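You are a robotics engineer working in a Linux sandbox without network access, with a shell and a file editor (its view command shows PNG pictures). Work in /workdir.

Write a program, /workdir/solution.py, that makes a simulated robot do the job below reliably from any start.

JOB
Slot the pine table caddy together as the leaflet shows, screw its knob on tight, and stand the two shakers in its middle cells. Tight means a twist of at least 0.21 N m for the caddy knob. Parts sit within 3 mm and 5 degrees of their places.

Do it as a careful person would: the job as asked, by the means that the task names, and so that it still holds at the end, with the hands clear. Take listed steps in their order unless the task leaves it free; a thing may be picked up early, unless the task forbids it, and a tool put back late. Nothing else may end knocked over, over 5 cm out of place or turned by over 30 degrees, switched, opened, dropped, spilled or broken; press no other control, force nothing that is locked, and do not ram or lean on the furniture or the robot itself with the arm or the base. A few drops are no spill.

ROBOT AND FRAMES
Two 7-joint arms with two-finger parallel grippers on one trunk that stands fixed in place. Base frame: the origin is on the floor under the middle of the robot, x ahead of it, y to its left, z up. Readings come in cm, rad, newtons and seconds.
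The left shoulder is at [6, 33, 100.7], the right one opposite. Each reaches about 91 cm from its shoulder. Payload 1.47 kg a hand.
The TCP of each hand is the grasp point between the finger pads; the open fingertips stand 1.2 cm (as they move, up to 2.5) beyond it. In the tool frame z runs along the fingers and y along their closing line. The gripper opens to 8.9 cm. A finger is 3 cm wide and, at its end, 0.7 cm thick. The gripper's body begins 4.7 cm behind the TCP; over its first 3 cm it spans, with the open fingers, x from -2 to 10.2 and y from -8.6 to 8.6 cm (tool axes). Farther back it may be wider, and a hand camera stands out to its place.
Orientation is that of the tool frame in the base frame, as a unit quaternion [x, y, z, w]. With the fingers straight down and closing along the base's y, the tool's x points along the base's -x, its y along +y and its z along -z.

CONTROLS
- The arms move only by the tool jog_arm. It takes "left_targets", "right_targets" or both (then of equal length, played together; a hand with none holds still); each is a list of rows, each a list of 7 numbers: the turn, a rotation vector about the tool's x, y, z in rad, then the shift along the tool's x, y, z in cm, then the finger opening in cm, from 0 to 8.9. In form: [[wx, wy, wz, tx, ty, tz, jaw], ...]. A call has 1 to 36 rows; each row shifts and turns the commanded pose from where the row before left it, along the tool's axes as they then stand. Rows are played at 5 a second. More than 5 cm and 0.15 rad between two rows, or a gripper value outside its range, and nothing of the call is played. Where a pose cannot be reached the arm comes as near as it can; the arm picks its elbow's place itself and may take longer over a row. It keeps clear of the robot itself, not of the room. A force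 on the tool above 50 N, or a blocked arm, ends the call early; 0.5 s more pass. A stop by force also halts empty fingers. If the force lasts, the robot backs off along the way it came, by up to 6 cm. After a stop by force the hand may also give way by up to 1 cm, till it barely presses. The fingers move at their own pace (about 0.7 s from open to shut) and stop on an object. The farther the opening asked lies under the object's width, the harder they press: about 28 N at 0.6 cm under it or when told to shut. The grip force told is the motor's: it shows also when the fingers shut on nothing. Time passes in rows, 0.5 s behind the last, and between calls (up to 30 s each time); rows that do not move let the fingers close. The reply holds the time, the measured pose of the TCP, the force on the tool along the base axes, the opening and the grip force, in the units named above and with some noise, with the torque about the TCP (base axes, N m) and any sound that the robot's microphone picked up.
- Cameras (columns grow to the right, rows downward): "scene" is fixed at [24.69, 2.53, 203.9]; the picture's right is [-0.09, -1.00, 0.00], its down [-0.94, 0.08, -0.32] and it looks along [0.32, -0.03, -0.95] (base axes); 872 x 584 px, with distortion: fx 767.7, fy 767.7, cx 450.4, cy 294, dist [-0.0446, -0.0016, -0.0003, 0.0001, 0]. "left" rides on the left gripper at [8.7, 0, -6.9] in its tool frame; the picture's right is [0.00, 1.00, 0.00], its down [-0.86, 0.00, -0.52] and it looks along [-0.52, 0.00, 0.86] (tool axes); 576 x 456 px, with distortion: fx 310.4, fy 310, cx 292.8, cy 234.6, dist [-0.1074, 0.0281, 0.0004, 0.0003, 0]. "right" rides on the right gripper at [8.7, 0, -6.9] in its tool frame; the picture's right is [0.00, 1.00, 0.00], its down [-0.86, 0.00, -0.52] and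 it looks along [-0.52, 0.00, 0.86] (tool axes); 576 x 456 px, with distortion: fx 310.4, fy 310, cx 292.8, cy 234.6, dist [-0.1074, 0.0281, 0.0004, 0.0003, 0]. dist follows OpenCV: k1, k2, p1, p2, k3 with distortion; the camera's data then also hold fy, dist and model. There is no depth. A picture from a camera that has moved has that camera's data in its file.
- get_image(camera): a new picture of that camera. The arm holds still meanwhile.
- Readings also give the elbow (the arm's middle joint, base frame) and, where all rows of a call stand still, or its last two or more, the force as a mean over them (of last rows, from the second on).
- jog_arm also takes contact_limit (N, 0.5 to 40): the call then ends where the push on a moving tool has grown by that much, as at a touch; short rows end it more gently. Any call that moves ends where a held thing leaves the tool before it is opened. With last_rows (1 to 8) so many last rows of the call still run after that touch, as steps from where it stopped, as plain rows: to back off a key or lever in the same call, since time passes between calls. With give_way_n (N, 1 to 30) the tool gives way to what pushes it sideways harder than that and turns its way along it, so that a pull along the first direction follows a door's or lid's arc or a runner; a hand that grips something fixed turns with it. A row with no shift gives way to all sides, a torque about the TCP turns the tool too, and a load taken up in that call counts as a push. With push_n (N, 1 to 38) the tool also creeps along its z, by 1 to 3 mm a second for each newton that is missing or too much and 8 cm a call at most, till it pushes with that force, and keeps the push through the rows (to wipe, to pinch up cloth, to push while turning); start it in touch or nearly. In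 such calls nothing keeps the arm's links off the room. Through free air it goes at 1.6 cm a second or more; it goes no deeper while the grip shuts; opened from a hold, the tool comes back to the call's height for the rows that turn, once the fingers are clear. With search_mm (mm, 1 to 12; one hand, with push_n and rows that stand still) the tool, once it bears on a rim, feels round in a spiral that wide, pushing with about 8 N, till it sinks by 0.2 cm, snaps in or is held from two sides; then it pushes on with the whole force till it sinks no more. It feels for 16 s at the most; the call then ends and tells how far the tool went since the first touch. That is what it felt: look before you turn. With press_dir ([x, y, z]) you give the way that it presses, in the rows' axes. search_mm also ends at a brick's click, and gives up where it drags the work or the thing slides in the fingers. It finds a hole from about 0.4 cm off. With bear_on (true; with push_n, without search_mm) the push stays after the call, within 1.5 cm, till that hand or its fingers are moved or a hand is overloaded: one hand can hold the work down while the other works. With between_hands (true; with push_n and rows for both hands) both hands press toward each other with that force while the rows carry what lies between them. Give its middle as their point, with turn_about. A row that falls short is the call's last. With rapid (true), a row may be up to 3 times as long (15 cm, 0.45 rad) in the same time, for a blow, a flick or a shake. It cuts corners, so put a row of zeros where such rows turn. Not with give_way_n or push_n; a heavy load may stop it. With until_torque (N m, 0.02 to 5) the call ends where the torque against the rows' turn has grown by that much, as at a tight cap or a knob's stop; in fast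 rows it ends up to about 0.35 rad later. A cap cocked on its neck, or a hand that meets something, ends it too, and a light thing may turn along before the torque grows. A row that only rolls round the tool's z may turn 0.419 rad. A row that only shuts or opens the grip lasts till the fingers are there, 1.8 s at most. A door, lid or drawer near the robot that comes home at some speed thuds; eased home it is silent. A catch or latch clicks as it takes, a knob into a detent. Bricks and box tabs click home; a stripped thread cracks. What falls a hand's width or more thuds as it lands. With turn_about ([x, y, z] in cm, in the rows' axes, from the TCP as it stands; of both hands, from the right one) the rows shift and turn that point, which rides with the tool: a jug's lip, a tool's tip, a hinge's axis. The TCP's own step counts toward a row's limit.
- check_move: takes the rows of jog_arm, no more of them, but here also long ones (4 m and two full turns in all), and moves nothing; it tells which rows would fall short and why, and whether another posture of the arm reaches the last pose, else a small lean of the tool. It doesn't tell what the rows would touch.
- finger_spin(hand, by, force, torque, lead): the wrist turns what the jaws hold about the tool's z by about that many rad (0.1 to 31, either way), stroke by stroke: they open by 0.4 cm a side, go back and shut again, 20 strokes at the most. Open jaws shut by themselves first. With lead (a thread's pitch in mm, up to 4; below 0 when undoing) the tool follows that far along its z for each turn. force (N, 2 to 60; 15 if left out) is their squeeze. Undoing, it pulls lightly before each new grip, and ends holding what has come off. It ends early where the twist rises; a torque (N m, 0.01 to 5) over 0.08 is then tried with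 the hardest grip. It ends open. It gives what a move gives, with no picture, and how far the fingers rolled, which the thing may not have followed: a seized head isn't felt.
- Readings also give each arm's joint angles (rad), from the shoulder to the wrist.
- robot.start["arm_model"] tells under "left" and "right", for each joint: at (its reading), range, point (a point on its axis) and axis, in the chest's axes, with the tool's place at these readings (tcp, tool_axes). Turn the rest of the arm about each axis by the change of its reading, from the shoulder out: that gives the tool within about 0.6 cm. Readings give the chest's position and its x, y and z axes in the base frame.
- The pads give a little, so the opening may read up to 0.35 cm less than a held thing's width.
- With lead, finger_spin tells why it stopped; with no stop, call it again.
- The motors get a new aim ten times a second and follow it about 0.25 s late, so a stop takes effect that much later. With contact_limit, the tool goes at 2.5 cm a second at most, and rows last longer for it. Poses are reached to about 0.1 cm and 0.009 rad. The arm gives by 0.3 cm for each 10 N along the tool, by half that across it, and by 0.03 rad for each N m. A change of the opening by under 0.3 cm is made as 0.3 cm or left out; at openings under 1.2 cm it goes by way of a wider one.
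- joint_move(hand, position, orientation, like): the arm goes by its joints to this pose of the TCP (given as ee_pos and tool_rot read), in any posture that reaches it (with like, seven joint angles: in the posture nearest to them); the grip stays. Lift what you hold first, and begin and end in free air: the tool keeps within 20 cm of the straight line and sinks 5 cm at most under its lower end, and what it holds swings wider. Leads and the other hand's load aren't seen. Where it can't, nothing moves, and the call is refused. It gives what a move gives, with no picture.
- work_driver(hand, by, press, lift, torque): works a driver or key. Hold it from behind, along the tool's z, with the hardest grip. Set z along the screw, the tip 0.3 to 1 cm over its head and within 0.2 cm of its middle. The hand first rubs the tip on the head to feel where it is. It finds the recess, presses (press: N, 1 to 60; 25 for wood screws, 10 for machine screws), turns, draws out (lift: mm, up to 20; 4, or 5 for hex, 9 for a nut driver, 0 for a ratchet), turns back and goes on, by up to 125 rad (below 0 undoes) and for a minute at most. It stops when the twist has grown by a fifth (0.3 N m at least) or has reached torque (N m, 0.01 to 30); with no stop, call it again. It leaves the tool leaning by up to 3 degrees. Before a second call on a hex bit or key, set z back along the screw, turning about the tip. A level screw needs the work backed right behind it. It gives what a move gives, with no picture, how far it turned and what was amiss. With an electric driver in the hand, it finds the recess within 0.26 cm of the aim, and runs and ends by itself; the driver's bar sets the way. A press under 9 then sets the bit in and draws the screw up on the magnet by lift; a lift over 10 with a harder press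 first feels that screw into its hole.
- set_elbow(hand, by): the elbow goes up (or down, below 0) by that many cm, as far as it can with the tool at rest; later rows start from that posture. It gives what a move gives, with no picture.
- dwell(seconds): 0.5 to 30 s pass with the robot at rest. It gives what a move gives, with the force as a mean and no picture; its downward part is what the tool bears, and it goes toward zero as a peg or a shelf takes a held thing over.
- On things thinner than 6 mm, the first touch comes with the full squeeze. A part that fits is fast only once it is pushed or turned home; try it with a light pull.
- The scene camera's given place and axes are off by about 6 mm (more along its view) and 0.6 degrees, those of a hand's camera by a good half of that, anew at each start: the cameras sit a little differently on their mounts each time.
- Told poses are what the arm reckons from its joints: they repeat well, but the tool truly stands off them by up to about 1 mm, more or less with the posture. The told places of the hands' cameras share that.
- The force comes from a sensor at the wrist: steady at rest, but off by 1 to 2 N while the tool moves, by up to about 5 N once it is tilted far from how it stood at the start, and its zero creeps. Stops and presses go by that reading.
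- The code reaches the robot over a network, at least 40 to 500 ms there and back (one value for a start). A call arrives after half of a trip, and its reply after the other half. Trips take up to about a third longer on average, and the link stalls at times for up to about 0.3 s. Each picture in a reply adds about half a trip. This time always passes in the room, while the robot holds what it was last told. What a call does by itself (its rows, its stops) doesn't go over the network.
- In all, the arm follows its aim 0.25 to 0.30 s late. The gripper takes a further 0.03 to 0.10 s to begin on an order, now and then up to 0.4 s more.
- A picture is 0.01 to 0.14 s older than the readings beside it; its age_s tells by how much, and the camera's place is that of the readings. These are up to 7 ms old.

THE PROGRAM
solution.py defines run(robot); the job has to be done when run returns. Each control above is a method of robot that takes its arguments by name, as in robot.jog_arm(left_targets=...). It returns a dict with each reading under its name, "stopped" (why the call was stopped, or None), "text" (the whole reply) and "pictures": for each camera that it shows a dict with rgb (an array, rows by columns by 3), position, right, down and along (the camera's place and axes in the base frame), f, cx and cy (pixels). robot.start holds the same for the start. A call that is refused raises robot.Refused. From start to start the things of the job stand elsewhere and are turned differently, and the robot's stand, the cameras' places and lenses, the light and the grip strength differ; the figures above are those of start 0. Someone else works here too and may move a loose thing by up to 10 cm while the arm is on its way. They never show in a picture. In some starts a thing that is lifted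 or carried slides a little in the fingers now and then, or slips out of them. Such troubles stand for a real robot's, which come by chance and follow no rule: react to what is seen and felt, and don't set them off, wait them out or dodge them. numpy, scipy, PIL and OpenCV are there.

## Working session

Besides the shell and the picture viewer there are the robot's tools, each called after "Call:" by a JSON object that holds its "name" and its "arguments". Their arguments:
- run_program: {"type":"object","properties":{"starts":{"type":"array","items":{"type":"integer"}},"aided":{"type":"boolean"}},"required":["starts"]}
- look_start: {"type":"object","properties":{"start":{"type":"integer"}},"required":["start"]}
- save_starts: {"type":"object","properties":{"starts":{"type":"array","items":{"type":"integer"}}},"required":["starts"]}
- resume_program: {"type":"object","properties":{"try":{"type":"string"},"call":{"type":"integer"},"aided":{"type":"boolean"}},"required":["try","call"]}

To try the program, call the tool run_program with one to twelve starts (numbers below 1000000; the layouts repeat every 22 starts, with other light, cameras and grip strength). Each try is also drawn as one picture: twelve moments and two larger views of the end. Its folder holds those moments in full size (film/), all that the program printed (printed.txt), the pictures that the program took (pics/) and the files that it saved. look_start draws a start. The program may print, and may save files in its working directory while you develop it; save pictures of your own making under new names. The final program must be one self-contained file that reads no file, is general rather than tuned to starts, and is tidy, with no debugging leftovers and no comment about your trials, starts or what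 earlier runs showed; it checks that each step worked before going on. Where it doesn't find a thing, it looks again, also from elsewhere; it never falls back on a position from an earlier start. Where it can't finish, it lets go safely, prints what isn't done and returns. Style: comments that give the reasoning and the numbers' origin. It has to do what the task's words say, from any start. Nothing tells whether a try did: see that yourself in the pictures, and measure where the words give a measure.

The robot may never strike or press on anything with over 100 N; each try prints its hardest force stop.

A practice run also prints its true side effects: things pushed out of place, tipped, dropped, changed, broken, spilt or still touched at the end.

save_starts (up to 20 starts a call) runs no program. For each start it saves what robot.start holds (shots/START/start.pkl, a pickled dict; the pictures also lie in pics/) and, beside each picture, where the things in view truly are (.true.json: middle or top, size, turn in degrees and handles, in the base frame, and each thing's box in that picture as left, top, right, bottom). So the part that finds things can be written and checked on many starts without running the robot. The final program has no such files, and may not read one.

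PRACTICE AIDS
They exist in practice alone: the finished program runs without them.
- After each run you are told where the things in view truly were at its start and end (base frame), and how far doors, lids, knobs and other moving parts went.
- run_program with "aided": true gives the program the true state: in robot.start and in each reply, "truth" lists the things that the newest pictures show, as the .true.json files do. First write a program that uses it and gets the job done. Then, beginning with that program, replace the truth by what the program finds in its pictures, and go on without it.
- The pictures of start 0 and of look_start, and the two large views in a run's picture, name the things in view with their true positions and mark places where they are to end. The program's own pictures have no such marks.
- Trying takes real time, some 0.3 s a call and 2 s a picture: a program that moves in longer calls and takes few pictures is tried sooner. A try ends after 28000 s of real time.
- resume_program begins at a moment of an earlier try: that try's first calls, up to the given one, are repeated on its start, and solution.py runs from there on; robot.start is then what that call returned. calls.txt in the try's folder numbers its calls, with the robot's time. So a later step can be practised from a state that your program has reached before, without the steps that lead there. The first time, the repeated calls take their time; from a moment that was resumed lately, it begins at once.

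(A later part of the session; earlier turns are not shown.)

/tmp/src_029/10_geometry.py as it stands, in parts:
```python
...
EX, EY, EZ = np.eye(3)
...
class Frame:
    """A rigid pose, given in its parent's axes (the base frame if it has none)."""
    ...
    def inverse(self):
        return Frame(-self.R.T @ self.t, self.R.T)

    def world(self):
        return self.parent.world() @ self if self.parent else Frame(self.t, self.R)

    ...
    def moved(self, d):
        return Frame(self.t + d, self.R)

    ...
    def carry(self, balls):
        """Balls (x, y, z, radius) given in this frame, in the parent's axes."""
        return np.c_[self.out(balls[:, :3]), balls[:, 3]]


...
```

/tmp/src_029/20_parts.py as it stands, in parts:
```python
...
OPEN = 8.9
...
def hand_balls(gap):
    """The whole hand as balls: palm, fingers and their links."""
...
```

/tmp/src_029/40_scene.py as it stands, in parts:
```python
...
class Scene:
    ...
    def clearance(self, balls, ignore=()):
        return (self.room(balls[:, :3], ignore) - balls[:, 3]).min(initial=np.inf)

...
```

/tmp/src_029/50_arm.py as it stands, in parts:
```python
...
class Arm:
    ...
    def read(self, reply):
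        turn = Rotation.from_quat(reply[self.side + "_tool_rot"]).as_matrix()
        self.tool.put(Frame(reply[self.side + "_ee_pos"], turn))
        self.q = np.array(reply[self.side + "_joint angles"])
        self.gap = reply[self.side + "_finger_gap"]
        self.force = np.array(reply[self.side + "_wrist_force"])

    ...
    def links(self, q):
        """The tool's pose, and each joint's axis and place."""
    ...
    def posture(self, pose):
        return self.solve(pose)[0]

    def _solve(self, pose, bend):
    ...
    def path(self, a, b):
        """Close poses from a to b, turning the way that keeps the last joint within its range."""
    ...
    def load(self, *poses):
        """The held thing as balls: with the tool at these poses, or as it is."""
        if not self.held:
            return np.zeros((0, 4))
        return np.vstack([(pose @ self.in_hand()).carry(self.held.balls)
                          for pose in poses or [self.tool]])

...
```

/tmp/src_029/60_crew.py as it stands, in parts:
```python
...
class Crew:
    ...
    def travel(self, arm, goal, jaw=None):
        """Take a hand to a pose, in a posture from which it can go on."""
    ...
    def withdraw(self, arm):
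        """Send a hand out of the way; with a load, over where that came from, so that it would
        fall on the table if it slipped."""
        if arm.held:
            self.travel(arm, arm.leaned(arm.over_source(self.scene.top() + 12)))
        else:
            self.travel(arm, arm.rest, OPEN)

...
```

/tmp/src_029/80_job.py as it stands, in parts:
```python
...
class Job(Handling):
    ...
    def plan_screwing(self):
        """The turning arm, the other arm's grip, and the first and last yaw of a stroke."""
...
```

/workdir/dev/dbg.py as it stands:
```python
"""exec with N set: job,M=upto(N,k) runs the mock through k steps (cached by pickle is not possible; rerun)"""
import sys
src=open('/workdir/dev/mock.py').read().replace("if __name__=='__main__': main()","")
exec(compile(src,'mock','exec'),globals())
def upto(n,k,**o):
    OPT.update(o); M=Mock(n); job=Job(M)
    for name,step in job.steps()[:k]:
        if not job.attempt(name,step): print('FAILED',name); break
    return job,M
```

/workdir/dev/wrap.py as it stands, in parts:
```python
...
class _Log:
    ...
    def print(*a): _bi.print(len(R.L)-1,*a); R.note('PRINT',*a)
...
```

```bash
cd /workdir && sed -n '/def joint_move/,/def get_image/p' dev/mock.py | cut -c1-330; sed -n '/def contact/,/def jog_arm/p' dev/mock.py | cut -c1-260; cat dev/wrap.py | cut -c1-240
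```

```text
    def joint_move(s,hand,position,orientation,like=None):
        a=s.A[hand]; a.cmd=Frame(position,Rotation.from_quat(orientation).as_matrix())
        if like is None: raise Refused('no like')
        q0=a.q.copy(); p0=a.tool.t.copy()
        for u in np.linspace(0,1,15):
            s.setq(a,q0+u*(like-q0)); c=s.contact(a); c and s.warn('HIT jm',c); d=between(*[x.balls() for x in s.A.values()]); d<.5 and s.warn('ARMS jm',d)
            v=a.tool.t-p0; w=unit(a.cmd.t-p0); dev=norm(v-w*np.clip(v@w,0,norm(a.cmd.t-p0)))
            if dev>20 or a.tool.t[2]<min(p0[2],a.cmd.t[2])-5: s.warn('JM path',(dev,a.tool.t))
        s.jm=getattr(s,'jm',0)+1
        s.setq(a,np.array(like)); s.ik(a,a.cmd,20); s.t+=3; OPT.get('v') and print('   joint_move',hand); return s.reply()
    def dwell(s,seconds): s.t+=seconds; return s.reply()
    def get_image(s,camera):
    def contact(s,a):
        W=s.W; fam=W.family(a.body) if a.body else []
        hb=a.true.carry(hand_balls(round(a.gap,1)))
        for b in W.besides(fam+[getattr(a,'fixed',None)]):
            d=(b.distance(hb[:,:3])-hb[:,3]).min()
            if d<-.1: return f'{a.side} hand in {b.name} {d:.2f}'
        if (hb[:,2]-hb[:,3]).min()<73.5: return 'hand in table'
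        if a.body:
            st=s.seats(a.body)
            if st: return 'seated' if st[2]<0 else None
            lb=a.body.world().carry(a.body.balls)
            if is_turned(a.body) and stands(a.body): lb=a.body.world().carry(np.vstack([a.body.balls[2:],np.c_[circle(8),np.zeros((8,2))]]))
            for b in W.besides(fam):
                d=(b.distance(lb[:,:3])-lb[:,3]).min()
                if d<(-.25 if 'rack' in b.name else -.03): return f'{a.body.name} in {b.name} {d:.2f}'
            if (lb[:,2]-lb[:,3]).min()<73.47: return 'load in table'
    def fall(s,b,slip=False):
        W=s.W; st=s.seats(b); w=b.world()
        if st and st[2]<(1.5 if not slip else .5):
            if not(b is W.knob and s.turned): print('   seated',b.name,'lateral %.2f high %.2f lean %.1f'%(st[1],st[2],lean(b)/DEG))
            b.put(Frame(np.r_[w.t[:2],st[0].t[2]]) if 'shaker' in b.name else st[0],W.floor); return
        if slip and b is not W.floor:
            drop(W,b,s.vel+s.rng.normal(0,3,3),s.rng.normal(0,1,3)); m=W.mat.into(b.middle()); print('   fell to mat',m,'axes up',b.R[2]); b.fell=True
            if m[0]<-20 or m[0]>17: print('   !! off the table')
            return
        if is_turned(b) and not stands(b):
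            b.put(Frame(np.r_[b.middle()[:2],0],spin(heading(w.R[:,2])))@lying(b,74.7)); W.lay(b); return
        if not is_turned(b) and b is not W.floor: print('   let fall',b.name); drop(W,b,np.zeros(3),s.rng.normal(0,.3,3)); return
        z=W.support(w.t) if b is not W.floor else 74.7; print('   set down',b.name,w.t,'drop %.2f lean %.1f'%(w.t[2]-z,lean(b)/DEG)); b.put(Frame(np.r_[w.t[:2],z],swing(w.R[:,2],EZ)@w.R))
    def fingers(s,a,jaw):
        if a.body or getattr(a,'fixed',None):
            if jaw>a.gap:
                s.slip=None
                b,a.body,a.fixed,a.gap=a.body,None,None,jaw; o=s.A['left' if a.side=='right' else 'right']
                if b and getattr(o,'fixed',None) is b: o.body,o.fixed,o.way=b,None,9; b.put(b.world(),o.true)
                elif b: s.fall(b)
            return
        if jaw<a.gap:
            ys=np.arange(-a.gap/2,a.gap/2,.02); tip=fingertip(max(jaw,2) if jaw else 2)
            for b in s.W.known[1:]:
                if norm(b.middle()-a.true.t)>16: continue
                P=np.array([(x,y,tip-z) for x in (-1.3,0,1.3) for z in (.1,.6,1.2,2) for y in ys]) if not 'rack' in b.name else np.zeros((1,3))+99
                for dx in ((0,) if b is not s.W.floor else (0,.3,-.3,.6,-.6)):
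                    y=P[inside(b,a.true.out(P+(dx,0,0))),1]
                    if len(y): break
                if len(y) and np.ptp(y)>jaw:
                    if np.ptp(y)>6.5 and jaw==0:
                        tip=fingertip(np.ptp(y)); 
                    a.gap=np.ptp(y); mid=(y.max()+y.min())/2
                    if abs(mid)>.25: print('   grasp off centre',b.name,round(mid,2))
                    if b.parent is s.W.floor and (not is_turned(b) or b is s.W.knob) or any(o.body is b for o in s.A.values()): a.fixed=b; return
                    b.put(b.world(),a.true); b.t[1]-=mid; a.body=b; s.lifts+=1; a.z0=a.true.t[2]; a.way=0
                    if str(s.lifts) in OPT.get('slip','').split(','): s.slip=float(OPT.get('after',12))
                    if OPT.get('slip','') and any(k in b.name for k in OPT['slip'].split(',')+['']*(OPT['slip']=='all')) and not hasattr(b,'fell'): s.slip=s.rng.uniform(4,45)
                    if str(s.lifts) in OPT.get('slide','').split(',') or OPT.get('slide')=='all': a.slide=True
                    return
        a.gap=jaw
    def jog_arm(s,left_targets=None,right_targets=None,contact_limit=None,until_torque=None,push_n=None):


# ---- DEV LOGGING
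import pickle as _pk, traceback as _tb, time as _time, builtins as _bi
CAP=1300
class _Log:
    def __init__(s, robot):
        s.r=robot; s.start=robot.start; s.Refused=robot.Refused; s.L=[('start',{},s.pack(robot.start))]; s.f=open('trace.txt','w'); s.t=0
    def pack(s,d):
        d=dict(d); d['pictures']={k:dict(p,rgb=cv2.imencode('.png',np.asarray(p['rgb']))[1]) for k,p in (d.get('pictures') or {}).items()}; return d
    def note(s,*a): _bi.print(len(s.L)-1,'t%.0f'%s.t,*a,file=s.f,flush=True)
    def __getattr__(s,name):
        def call(**k):
            if s.t>CAP: raise SystemError('CAP')
            who='>'.join(f.name for f in _tb.extract_stack()[:-1] if f.name not in ('run','_run','attempt','call','play','<module>','<listcomp>') and 'solution' in f.filename)
            try: r=getattr(s.r,name)(**k)
            except s.Refused as e:
                s.L.append((name,k,str(e))); s.note(name,'REFUSED',e); raise
            s.L.append((name,k,s.pack(r if name=='get_image' else dict(r,pictures=None)))); s.t=r.get('time',s.t)
            h=k.get('hand') or k.get('camera') or ('left' if 'left_targets' in k else 'right')
            if name=='get_image': s.note('pic',h[0],who); return r
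            f=lambda v:' '.join('%.2f'%x for x in v)
            s.note(name[:3],h[0],who,{a:b for a,b in k.items() if a in('contact_limit','until_torque','push_n')} or '','p',f(r[h+'_ee_pos']),'g',r[h+'_finger_gap'],'F',f(r[h+'_wrist_force']),'Tz',r[h+'_torque'][2],'q',f(r[h+'_joint angles']
            return r
        return call
_run=run
def run(robot):
    global print
    R=_Log(robot)
    def print(*a): _bi.print(len(R.L)-1,*a); R.note('PRINT',*a)
    att=Job.attempt
    def attempt(self,name,step):
        ok=att(self,name,step); R.note('==',name,ok); return ok
    Job.attempt=attempt
    try: _run(R)
    except Exception: _bi.print(_tb.format_exc()[-1500:])
    finally:
        _pk.dump(R.L,open('log.pkl','wb')); _bi.print('time',R.t,'calls',len(R.L))
```

```bash
cd /workdir && cat > /tmp/sw.py <<'E'
import sys
exec(open('/workdir/dev/dbg.py').read())
from PIL import Image
def pic(n):
    j=json.load(open(f'/workdir/runs/029_start169/pics/{n}.json')); j['rgb']=np.array(Image.open(f'/workdir/runs/029_start169/pics/{n}.png').convert('RGB')); return j
CAM=Frame((8.67,0,-6.99),np.array([EY,(-.856,0,-.5169),(-.5169,0,.856)]).T)
def tool(n):
    j=pic(n); R=Rotation.from_matrix(np.array([j['right'],j['down'],j['along']]).T).as_matrix()
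    return Frame(j['position'],R)@Frame(CAM.t,Rotation.from_matrix(CAM.R).as_matrix()).inverse()
for n in ('298_left','307_left','310_left','318_left','319_right','326_left','340_left'):
    t=tool(n); print(n,t.t,'z',t.R[:,2],'x',t.R[:,0])
E
python /tmp/sw.py
```

```text
298_left [68.85 37.09 81.41] z [-0.17 -0.   -0.98] x [ 0.98  0.01 -0.17]
307_left [61.96 -4.35 93.41] z [-0.24 -0.94 -0.23] x [-0.06 -0.23  0.97]
310_left [62.03 -4.11 91.64] z [-0.24 -0.94 -0.24] x [-0.06 -0.23  0.97]
318_left [62.15 -4.12 97.9 ] z [-0.24 -0.94 -0.23] x [-0.05 -0.22  0.97]
319_right [ 46.39 -13.01 104.62] z [ 0.58  0.28 -0.77] x [0.69 0.34 0.64]
326_left [51.6   4.56 87.77] z [ 0.71  0.01 -0.71] x [0.71 0.01 0.71]
340_left [52.64  4.18 95.17] z [ 0.  0. -1.] x [-0.14  0.99 -0.  ]
```

```bash
cd /workdir && cat >> /tmp/sw.py <<'E'
job,M=upto(15,10)
sc=job.scene; L,R=job.arms
print('floor',sc.floor.world().t,'left',L.tool.t,L.tool.R[:,2],L.q,'posture',L.posture(L.tool.world()))
t=tool('318_left'); print('real pose postures',L._solve(t,1)[0],L._solve(t,-1)[0])
import copy
jm=M.joint_move
def joint_move(hand,position,orientation,like=None):
    a=job.arms[hand=='right']; q0=a.q.copy(); print('JM',hand,'from',a.tool.t,q0,'to',np.array(position),np.array(like))
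    for u in np.linspace(0,1,11):
        p=a.links(q0+u*(np.array(like)-q0))[0]; hb=p.carry(hand_balls(8.9)); print('    %.1f'%u,p.t,'z',p.R[:,2],'room %.1f'%sc.clearance(hb),'lowest %.1f'%(hb[:,2]-hb[:,3]).min())
    return jm(hand,position,orientation,like)
M.joint_move=joint_move
arm,grip,first,last=job.plan_screwing(); print(arm.side,grip.pose.t)
job.withdraw(arm); job.travel(arm.other,grip.pose.moved(6*EZ),OPEN)
E
python /tmp/sw.py 2>&1 | grep -v '^   se' | tail -n +8
```

```text
floor [61.7  -5.41 74.66] left [62.04 -4.17 97.67] [-0.24 -0.94 -0.24] [-0.01  0.77  0.38  1.39  1.14  1.3  -2.06] posture [ 0.24  0.74  0.    1.38  1.36  1.45 -2.11]
real pose postures [ 0.23  0.74  0.    1.38  1.36  1.46 -2.11] [ 0.22  1.38  0.    0.4  -1.8  -1.55  1.35]
right [51.52  4.61 81.46]
JM left from [ 62.04  -4.17 100.93] [-0.02  0.73  0.38  1.38  1.14  1.32 -2.01] to [48.32  5.57 94.67] [ 0.35  0.09  0.19  2.02  0.1   0.97 -0.3 ]
    0.0 [ 62.03  -4.16 100.96] z [-0.24 -0.94 -0.24] room 8.8 lowest 97.1
    0.1 [59.62 -4.48 99.24] z [-0.27 -0.89 -0.37] room 5.9 lowest 96.7
    0.2 [57.45 -4.3  97.71] z [-0.29 -0.82 -0.49] room 3.6 lowest 94.7
    0.3 [55.53 -3.69 96.41] z [-0.3  -0.74 -0.6 ] room 2.5 lowest 93.0
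    0.4 [53.87 -2.76 95.37] z [-0.29 -0.65 -0.7 ] room 3.3 lowest 91.8
    0.5 [52.46 -1.57 94.6 ] z [-0.27 -0.56 -0.79] room 4.6 lowest 91.1
    0.6 [51.29 -0.21 94.12] z [-0.23 -0.46 -0.86] room 6.6 lowest 90.8
    0.7 [50.32  1.24 93.91] z [-0.18 -0.37 -0.91] room 7.7 lowest 90.9
    0.8 [49.53  2.73 93.94] z [-0.13 -0.28 -0.95] room 7.8 lowest 91.4
    0.9 [48.88  4.18 94.21] z [-0.06 -0.19 -0.98] room 8.1 lowest 92.1
    1.0 [48.32  5.57 94.67] z [ 0.01 -0.12 -0.99] room 8.6 lowest 93.0
JM left from [48.32  5.57 94.67] [ 0.35  0.09  0.19  2.02  0.1   0.97 -0.3 ] to [ 41.34  10.96 100.93] [ 0.72 -0.55 -0.    2.66 -0.95  0.63  1.42]
    0.0 [48.33  5.54 94.69] z [ 0.01 -0.12 -0.99] room 8.6 lowest 93.0
    0.1 [47.84  6.83 95.3 ] z [ 0.08 -0.05 -1.  ] room 10.1 lowest 93.9
    0.2 [47.38  7.97 96.03] z [ 0.16  0.   -0.99] room 11.9 lowest 94.2
    0.3 [46.91  8.95 96.82] z [ 0.24  0.05 -0.97] room 12.5 lowest 94.7
    0.4 [46.4   9.76 97.64] z [ 0.32  0.08 -0.94] room 13.1 lowest 95.2
    0.5 [45.83 10.39 98.44] z [ 0.4   0.1  -0.91] room 13.8 lowest 95.8
    0.6 [45.17 10.84 99.19] z [ 0.47  0.1  -0.87] room 14.7 lowest 96.5
    0.7 [44.4  11.11 99.84] z [ 0.54  0.1  -0.83] room 15.7 lowest 97.2
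    0.8 [ 43.51  11.21 100.37] z [ 0.61  0.08 -0.79] room 16.6 lowest 97.9
    0.9 [ 42.48  11.16 100.75] z [ 0.66  0.05 -0.75] room 17.5 lowest 98.6
    1.0 [ 41.3   10.97 100.95] z [ 0.71  0.01 -0.71] room 18.6 lowest 99.2
```

```bash
cd /workdir && ls runs/*/trace.txt | tr '\n' ' '; grep -h "REFUSED" runs/*/trace.txt | cut -c1-330 | sort -k4 | uniq -f3 | head; grep -h " joi " runs/02[0-4]*/trace.txt | cut -c1-260 | awk 'NF>0' | grep -v "survey" | head -20
```

```text
runs/015_start0/trace.txt runs/015_start1/trace.txt runs/015_start12/trace.txt runs/015_start3/trace.txt runs/015_start7/trace.txt runs/015_start9/trace.txt runs/016_start0/trace.txt runs/016_start1/trace.txt runs/016_start12/trace.txt runs/016_start7/trace.txt runs/017_start23/trace.txt runs/017_start25/trace.txt runs/017_start27/trace.txt runs/017_start29/trace.txt runs/017_start32/trace.txt runs/017_start34/trace.txt runs/017_start36/trace.txt runs/017_start39/trace.txt runs/017_start40/trace.txt runs/017_start43/trace.txt runs/018_start44/trace.txt runs/018_start45/trace.txt runs/018_start47/trace.txt runs/018_start48/trace.txt runs/018_start50/trace.txt runs/018_start51/trace.txt runs/018_start52/trace.txt runs/018_start55/trace.txt runs/018_start57/trace.txt runs/018_start62/trace.txt runs/018_start64/trace.txt runs/018_start65/trace.txt runs/019_start66/trace.txt runs/019_start67/trace.txt runs/019_start68/trace.txt runs/019_start69/trace.txt runs/019_start70/trace.txt runs/019_start71/trace.txt runs/019_start72/trace.txt runs/019_start73/trace.txt runs/019_start74/trace.txt runs/019_start75/trace.txt runs/019_start76/trace.txt runs/019_start77/trace.txt runs/020_start78/trace.txt runs/020_start79/trace.txt runs/020_start80/trace.txt runs/020_start81/trace.txt runs/020_start82/trace.txt runs/020_start83/trace.txt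 runs/020_start84/trace.txt runs/020_start85/trace.txt runs/020_start86/trace.txt runs/020_start87/trace.txt runs/020_start88/trace.txt runs/020_start89/trace.txt runs/021_start100/trace.txt runs/021_start101/trace.txt runs/021_start90/trace.txt runs/021_start91/trace.txt runs/021_start92/trace.txt runs/021_start93/trace.txt runs/021_start94/trace.txt runs/021_start95/trace.txt runs/021_start96/trace.txt runs/021_start97/trace.txt runs/021_start98/trace.txt runs/021_start99/trace.txt 198 t392 joint_move REFUSED it found no way there; nothing moved
61 t136 joi r _attempt>place_side_rail>place_board>fit_in>post_watcher>travel>swing_over>swing_to  p 57.92 1.13 95.01 g 8.88 F -0.40 1.30 -0.90 Tz -0.21 q 0.58 0.29 0.01 2.33 0.01 -0.52 -0.01 
83 t170 joi r _attempt>place_side_rail>place_board>fit_in>travel>free_way>make_way>withdraw>travel>swing_over>swing_to  p 49.94 -49.03 100.70 g 8.88 F -0.90 -0.60 -0.40 Tz 0.03 q -0.33 -0.22 -0.02 2.24 -0.01 0.86 0.01 
94 t193 joi l _attempt>take_stock>locate>overview>travel>swing_over>swing_to  p 46.29 10.65 97.33 g 8.88 F 0.30 -0.20 -1.10 Tz 0.02 q 0.56 -0.29 0.02 2.49 -0.56 0.55 1.01 
123 t248 joi r _attempt>place_cross_board>place_board>fit_in>take>travel>swing_over>swing_to  p 74.42 -8.43 94.06 g 8.88 F -1.00 -0.20 -0.50 Tz 0.0 q 0.39 0.64 -0.02 1.37 -0.22 0.73 0.51 
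220 t420 joi r _attempt>place_middle_rail>place_board>fit_in>post_watcher>travel>swing_over>swing_to  p 41.18 2.78 105.20 g 8.88 F -1.30 0.20 -1.20 Tz -0.05 q 0.93 -0.26 0.05 2.32 -0.98 0.73 1.51 
261 t497 joi r _attempt>tighten_knob>hold_caddy>travel>swing_over>swing_to  p 56.99 1.16 95.22 g 8.83 F 0.00 -0.10 -0.40 Tz 0.01 q 0.37 0.34 0.27 1.72 -0.17 0.86 -0.11 
262 t499 joi r _attempt>tighten_knob>hold_caddy>travel>swing_over>swing_to  p 51.95 -1.90 101.25 g 8.83 F -1.30 0.00 -1.30 Tz 0.0 q 0.58 -0.06 0.12 2.20 -0.98 0.58 1.44 
330 t636 joi r _attempt>place_shaker>bring>fit_in>take>withdraw>travel>swing_over>swing_to  p 50.01 -49.07 100.66 g 8.88 F -0.80 -0.90 -0.30 Tz 0.03 q -0.33 -0.21 -0.02 2.23 -0.00 0.86 0.01 
391 t768 joi r _attempt>place_shaker>put_aside>set_down>travel>swing_over>swing_to  p 61.87 -12.76 109.57 g 3.65 F 2.70 2.50 -1.50 Tz 0.4 q -0.04 0.44 0.01 1.42 1.08 1.62 -1.92 
410 t806 joi l _attempt>place_shaker>bring>fit_in>post_watcher>travel>swing_over>swing_to  p 45.71 20.97 105.26 g 8.88 F -0.20 0.60 -2.00 Tz -0.06 q 0.10 -0.55 -0.01 2.51 0.72 0.83 -1.28 
429 t837 joi r finish>withdraw>travel>swing_over>swing_to  p 49.98 -49.03 100.71 g 8.88 F -0.80 -0.80 -0.30 Tz 0.02 q -0.34 -0.22 -0.01 2.24 -0.00 0.85 0.00 
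66 t149 joi r _attempt>take_stock>overview>travel>swing_over>swing_to  p 55.05 -12.39 107.42 g 8.88 F 0.10 0.00 -0.60 Tz 0.0 q 0.43 -0.17 0.03 2.10 -0.34 0.74 0.67 
96 t207 joi r _attempt>place_side_rail>place_board>fit_in>post_watcher>travel>swing_over>swing_to  p 50.37 6.67 94.76 g 8.88 F -0.40 0.30 -0.60 Tz -0.03 q 0.81 0.18 0.04 2.09 -1.26 0.60 1.79 
116 t238 joi r _attempt>place_side_rail>place_board>fit_in>travel>free_way>make_way>withdraw>travel>swing_over>swing_to  p 49.95 -49.05 100.66 g 8.88 F -0.40 1.00 -0.20 Tz -0.03 q -0.33 -0.22 -0.02 2.24 -0.00 0.86 0.00 
120 t249 joi r _attempt>place_side_rail>place_board>fit_in>post_watcher>travel>swing_over>swing_to  p 37.28 4.97 95.74 g 8.88 F 0.10 0.30 0.10 Tz -0.02 q 0.96 -0.14 0.06 2.40 -0.97 0.60 1.58 
335 t647 joi r _attempt>place_shaker>bring>fit_in>take>withdraw>travel>swing_over>swing_to  p 69.28 -16.47 111.43 g 8.88 F -0.70 -0.10 -0.20 Tz -0.04 q -0.04 0.10 0.43 2.00 0.98 -0.09 -0.75 
336 t649 joi r _attempt>place_shaker>bring>fit_in>take>withdraw>travel>swing_over>swing_to  p 49.99 -49.04 100.74 g 8.88 F -0.50 0.80 -0.10 Tz -0.02 q -0.39 -0.22 0.04 2.24 0.02 0.86 -0.01 
377 t723 joi l _attempt>place_shaker>bring>fit_in>post_watcher>travel>swing_over>swing_to  p 48.98 20.64 105.33 g 8.88 F 0.20 0.40 -0.60 Tz -0.04 q 0.09 -0.42 -0.01 2.40 0.73 0.83 -1.31 
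46 t111 joi r _attempt>place_side_rail>place_board>fit_in>post_watcher>travel>swing_over>swing_to  p 51.22 7.50 94.74 g 8.88 F -0.20 -0.50 -0.70 Tz 0.07 q 0.78 0.22 0.07 2.05 -1.25 0.59 1.76 
68 t147 joi r _attempt>place_side_rail>place_board>fit_in>travel>free_way>make_way>withdraw>travel>swing_over>swing_to  p 50.00 -49.04 100.67 g 8.88 F -0.10 -0.10 -0.20 Tz 0.01 q -0.34 -0.22 -0.01 2.24 0.00 0.86 -0.00 
```

```bash
cd /workdir && python - <<'E'
import glob,json,os,re
import numpy as np
for r in ['029_start169','028_start147','026_start125','025_start103']:
    calls=[l.split() for l in open(f'runs/{r}/calls.txt')]
    pics=sorted(f for f in glob.glob(f'runs/{r}/pics/*.json') if not os.path.basename(f).startswith('000'))
    gi=[i for i,c in enumerate(calls) if c[3]=='get_image']
    # the last picture before the long run of jogs (screwing)
    k=int(np.argmax(np.diff(gi)))
    print(r,len(gi),len(pics))
    for j in range(k-7,k+1):
        i=gi[j]; p=json.load(open(pics[j]))
        prev=gi[j-1]
        print('   ',' '.join('%s:%.1f'%(calls[m][3][:3],float(calls[m][1])-float(calls[m-1][1])) for m in range(prev+1,i)),'|',calls[i][0],os.path.basename(pics[j]),p['position'])
E
grep -n "hold_caddy" runs/020_start81/trace.txt runs/018_start5*/trace.txt runs/021*/trace.txt runs/019*/trace.txt | grep joi | cut -c1-230 | head -30
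```

```text
029_start169 112 112
     | 271 311_right.json [48.32, -12.0, 115.54]
    jog:3.4 jog:1.1 jog:2.1 jog:2.6 jog:3.6 jog:1.3 | 278 318_left.json [63.35, 0.53, 107.95]
     | 279 319_right.json [48.31, -12.0, 115.54]
    joi:3.7 jog:1.2 joi:3.1 joi:3.0 jog:2.0 | 285 326_left.json [52.82, 4.57, 98.84]
    jog:2.7 | 287 328_left.json [59.55, 15.54, 118.03]
    jog:2.7 | 289 330_right.json [60.44, -25.57, 118.08]
    jog:7.2 joi:2.5 jog:2.0 | 293 334_right.json [43.52, -5.7, 98.85]
    jog:2.2 jog:3.4 jog:1.3 jog:3.4 | 298 340_left.json [51.4, 12.76, 102.16]
028_start147 106 106
    jog:2.0 jog:3.4 jog:1.3 jog:1.8 jog:6.5 jog:1.6 jog:1.8 | 270 310_left.json [63.58, 0.54, 103.3]
     | 271 311_right.json [48.51, -11.87, 115.31]
    jog:3.0 | 273 313_left.json [63.46, 0.6, 101.57]
     | 274 314_right.json [48.51, -11.86, 115.31]
    jog:2.8 jog:3.2 jog:2.8 jog:1.4 | 279 319_left.json [63.64, 0.53, 108.02]
     | 280 320_right.json [48.51, -11.86, 115.31]
    jog:4.6 jog:1.6 joi:2.9 joi:2.9 jog:2.1 | 286 327_left.json [48.44, 4.68, 98.12]
    jog:2.5 jog:3.3 jog:1.4 jog:5.8 | 291 332_right.json [54.15, -1.8, 101.98]
026_start125 99 99
    jog:1.9 jog:3.2 jog:1.3 jog:1.6 jog:6.6 jog:1.4 jog:1.7 | 242 278_left.json [63.29, 0.85, 103.19]
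     | 243 279_right.json [48.17, -0.63, 106.42]
    jog:2.8 | 245 281_left.json [63.5, 0.94, 101.63]
     | 246 282_right.json [48.16, -0.64, 106.43]
    jog:4.7 jog:3.4 jog:1.3 | 250 287_left.json [63.79, 0.83, 107.88]
     | 251 288_right.json [48.16, -0.64, 106.43]
    jog:6.7 jog:1.7 joi:3.0 jog:1.0 joi:3.6 jog:1.8 | 258 295_left.json [48.22, 4.94, 98.11]
    jog:2.1 jog:3.2 jog:1.3 jog:5.7 | 263 301_right.json [53.85, -1.82, 102.21]
025_start103 123 123
    jog:2.1 jog:3.4 jog:1.5 jog:1.8 jog:6.8 jog:1.7 joi:2.5 jog:1.8 | 287 327_left.json [63.35, 0.43, 103.33]
     | 288 328_right.json [48.35, -0.75, 106.41]
    jog:3.1 | 290 330_left.json [63.3, 0.0, 101.84]
     | 291 331_right.json [48.35, -0.75, 106.4]
    jog:3.5 jog:1.7 jog:1.3 jog:1.2 jog:2.1 jog:1.7 jog:1.3 jog:1.2 jog:3.2 jog:3.1 jog:1.4 | 303 344_left.json [63.23, 0.12, 107.87]
     | 304 345_right.json [48.35, -0.75, 106.4]
    jog:7.3 jog:1.8 joi:3.3 jog:1.3 joi:2.8 jog:2.1 | 311 352_left.json [52.93, 4.76, 98.68]
    jog:2.6 jog:3.4 jog:1.5 jog:4.6 | 316 358_right.json [59.76, 3.17, 102.36]
runs/018_start51/trace.txt:306:293 t561 joi r _attempt>tighten_knob>hold_caddy>travel>swing_over>swing_to  p 43.59 13.76 81.85 g 8.84 F 0.60 0.50 0.50 Tz -0.01 q 0.20 0.68 0.77 1.80 -0.53 0.74 -0.02 
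runs/018_start51/trace.txt:307:294 t564 joi r _attempt>tighten_knob>hold_caddy>travel>swing_over>swing_to  p 48.78 -1.97 101.09 g 8.84 F 0.40 -1.40 0.10 Tz 0.12 q 0.76 -0.13 -0.01 2.29 -1.00 0.61 1.49 
runs/021_start100/trace.txt:294:281 t538 joi r _attempt>tighten_knob>hold_caddy>travel>swing_over>swing_to  p 57.35 0.50 96.58 g 8.83 F -0.60 -0.30 -0.10 Tz 0.01 q 0.42 0.32 0.21 1.71 -0.17 0.89 -0.09 
runs/021_start100/trace.txt:295:282 t541 joi r _attempt>tighten_knob>hold_caddy>travel>swing_over>swing_to  p 51.70 -1.47 101.22 g 8.83 F -1.50 0.40 -0.10 Tz -0.01 q 0.63 -0.05 0.09 2.20 -0.98 0.58 1.45 
runs/021_start90/trace.txt:370:357 t659 joi r _attempt>tighten_knob>hold_caddy>travel>swing_over>swing_to  p 56.33 -0.92 93.42 g 8.9 F 0.20 -0.30 0.40 Tz 0.0 q 0.38 0.35 0.20 1.74 -0.01 0.91 -0.20 
runs/021_start90/trace.txt:371:358 t662 joi r _attempt>tighten_knob>hold_caddy>travel>swing_over>swing_to  p 52.21 -1.69 101.04 g 8.9 F -0.40 -0.10 0.90 Tz 0.0 q 0.65 -0.04 0.05 2.19 -0.99 0.59 1.46 
runs/021_start92/trace.txt:322:309 t651 joi r _attempt>tighten_knob>hold_caddy>travel>swing_over>swing_to  p 50.40 -1.65 101.21 g 8.89 F 0.50 0.30 0.30 Tz -0.06 q 0.68 -0.09 0.05 2.24 -0.99 0.59 1.47 
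runs/021_start93/trace.txt:311:299 t625 joi r _attempt>tighten_knob>hold_caddy>travel>swing_over>swing_to  p 53.59 1.18 95.64 g 8.88 F -0.30 0.00 0.20 Tz -0.01 q 0.69 0.24 -0.09 1.83 0.11 0.85 -0.02 
runs/021_start93/trace.txt:312:300 t628 joi r _attempt>tighten_knob>hold_caddy>travel>swing_over>swing_to  p 50.66 1.08 101.23 g 8.88 F -0.40 -0.10 0.20 Tz 0.03 q 0.87 -0.01 -0.08 2.15 -0.99 0.66 1.52 
runs/021_start95/trace.txt:246:235 t482 joi r _attempt>tighten_knob>hold_caddy>travel>swing_over>swing_to  p 49.62 5.06 94.51 g 8.83 F 0.20 0.00 0.00 Tz 0.0 q 0.26 0.20 0.51 1.99 -0.35 0.68 0.09 
runs/021_start95/trace.txt:247:236 t484 joi r _attempt>tighten_knob>hold_caddy>travel>swing_over>swing_to  p 43.16 -6.01 101.15 g 8.83 F 0.20 0.00 -0.20 Tz 0.02 q 0.74 -0.37 0.04 2.51 -0.98 0.63 1.49 
runs/021_start96/trace.txt:309:296 t548 joi r _attempt>tighten_knob>hold_caddy>travel>swing_over>swing_to  p 45.26 -13.98 92.18 g 8.88 F -0.20 -0.30 0.10 Tz 0.01 q 0.56 0.05 -0.04 2.10 -0.17 1.15 0.05 
runs/021_start96/trace.txt:310:297 t552 joi r _attempt>tighten_knob>hold_caddy>travel>swing_over>swing_to  p 41.36 -11.61 101.03 g 8.88 F -0.70 -0.50 0.60 Tz 0.09 q 0.82 -0.56 0.03 2.79 -1.70 0.80 2.16 
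runs/021_start98/trace.txt:307:293 t558 joi r _attempt>tighten_knob>hold_caddy>travel>swing_over>swing_to  p 49.43 2.54 95.61 g 8.87 F -0.30 0.50 -0.20 Tz -0.01 q 0.48 0.23 0.21 1.83 -0.05 0.97 -0.12 
runs/021_start98/trace.txt:308:294 t561 joi r _attempt>tighten_knob>hold_caddy>travel>swing_over>swing_to  p 41.98 -5.10 101.06 g 8.87 F 0.30 0.10 -0.50 Tz -0.01 q 0.87 -0.36 -0.02 2.49 -0.99 0.72 1.56 
runs/019_start66/trace.txt:234:224 t452 joi r tighten_knob>hold_caddy>travel>swing_over>swing_to  p 48.53 4.33 91.28 g 8.83 F 0.60 0.00 0.10 Tz 0.01 q 0.20 0.30 0.60 1.94 -0.39 0.81 -0.02 
runs/019_start66/trace.txt:235:225 t454 joi r tighten_knob>hold_caddy>travel>swing_over>swing_to  p 42.63 -8.16 101.06 g 8.83 F 0.20 0.10 0.10 Tz -0.01 q 0.76 -0.44 -0.01 2.57 -0.98 0.63 1.47 
runs/019_start68/trace.txt:264:254 t482 joi r tighten_knob>hold_caddy>travel>swing_over>swing_to  p 52.39 -2.14 101.22 g 8.88 F 2.70 -1.20 1.60 Tz 0.17 q 0.64 -0.05 0.05 2.20 -0.99 0.57 1.45 
runs/019_start69/trace.txt:278:267 t510 joi r tighten_knob>hold_caddy>travel>swing_over>swing_to  p 54.70 3.43 93.71 g 8.87 F 0.20 -0.30 -0.20 Tz 0.01 q 0.47 0.31 0.29 1.85 -0.63 0.77 0.32 
runs/019_start69/trace.txt:279:268 t512 joi r tighten_knob>hold_caddy>travel>swing_over>swing_to  p 49.56 4.00 101.25 g 8.87 F -0.80 -1.30 -0.40 Tz 0.13 q 0.67 -0.03 0.16 2.29 -1.99 0.61 2.29 
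runs/019_start74/trace.txt:239:229 t527 joi r tighten_knob>hold_caddy>travel>swing_over>swing_to  p 55.15 -11.73 91.69 g 8.84 F -0.20 0.20 -0.30 Tz 0.02 q 0.45 0.26 0.07 1.89 -0.38 1.02 0.15 
runs/019_start74/trace.txt:240:230 t530 joi r tighten_knob>hold_caddy>travel>swing_over>swing_to  p 51.74 -5.46 101.08 g 8.84 F -0.50 0.20 -0.70 Tz -0.03 q 0.67 -0.12 0.07 2.40 -1.85 0.73 2.25 
runs/019_start75/trace.txt:284:273 t596 joi r tighten_knob>hold_caddy>travel>swing_over>swing_to  p 49.52 2.60 94.88 g 8.89 F 0.80 0.10 0.00 Tz 0.0 q 0.38 0.22 0.34 1.87 -0.12 0.91 -0.13 
runs/019_start75/trace.txt:285:274 t599 joi r tighten_knob>hold_caddy>travel>swing_over>swing_to  p 42.21 -6.24 101.14 g 8.89 F 0.60 -0.90 0.10 Tz 0.09 q 0.84 -0.40 -0.03 2.52 -1.00 0.68 1.52 
runs/019_start76/trace.txt:282:269 t525 joi r tighten_knob>hold_caddy>travel>swing_over>swing_to  p 47.13 6.40 92.61 g 8.88 F 0.20 -0.40 -0.50 Tz 0.02 q 0.33 0.25 0.47 1.94 -0.18 0.77 0.05 
runs/019_start76/trace.txt:283:270 t527 joi r tighten_knob>hold_caddy>travel>swing_over>swing_to  p 42.22 -4.70 101.21 g 8.88 F 0.20 -0.20 -1.00 Tz 0.03 q 0.81 -0.35 0.04 2.48 -0.97 0.69 1.54 
runs/019_start77/trace.txt:229:219 t466 joi r tighten_knob>hold_caddy>travel>swing_over>swing_to  p 49.09 -1.26 94.57 g 8.88 F 0.60 0.10 0.00 Tz 0.0 q 0.38 0.15 0.24 1.95 0.04 0.92 -0.13 
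runs/019_start77/trace.txt:230:220 t469 joi r tighten_knob>hold_caddy>travel>swing_over>swing_to  p 42.12 -7.84 101.18 g 8.88 F 1.10 0.10 0.20 Tz -0.02 q 0.78 -0.45 -0.01 2.57 -0.97 0.64 1.46 
```

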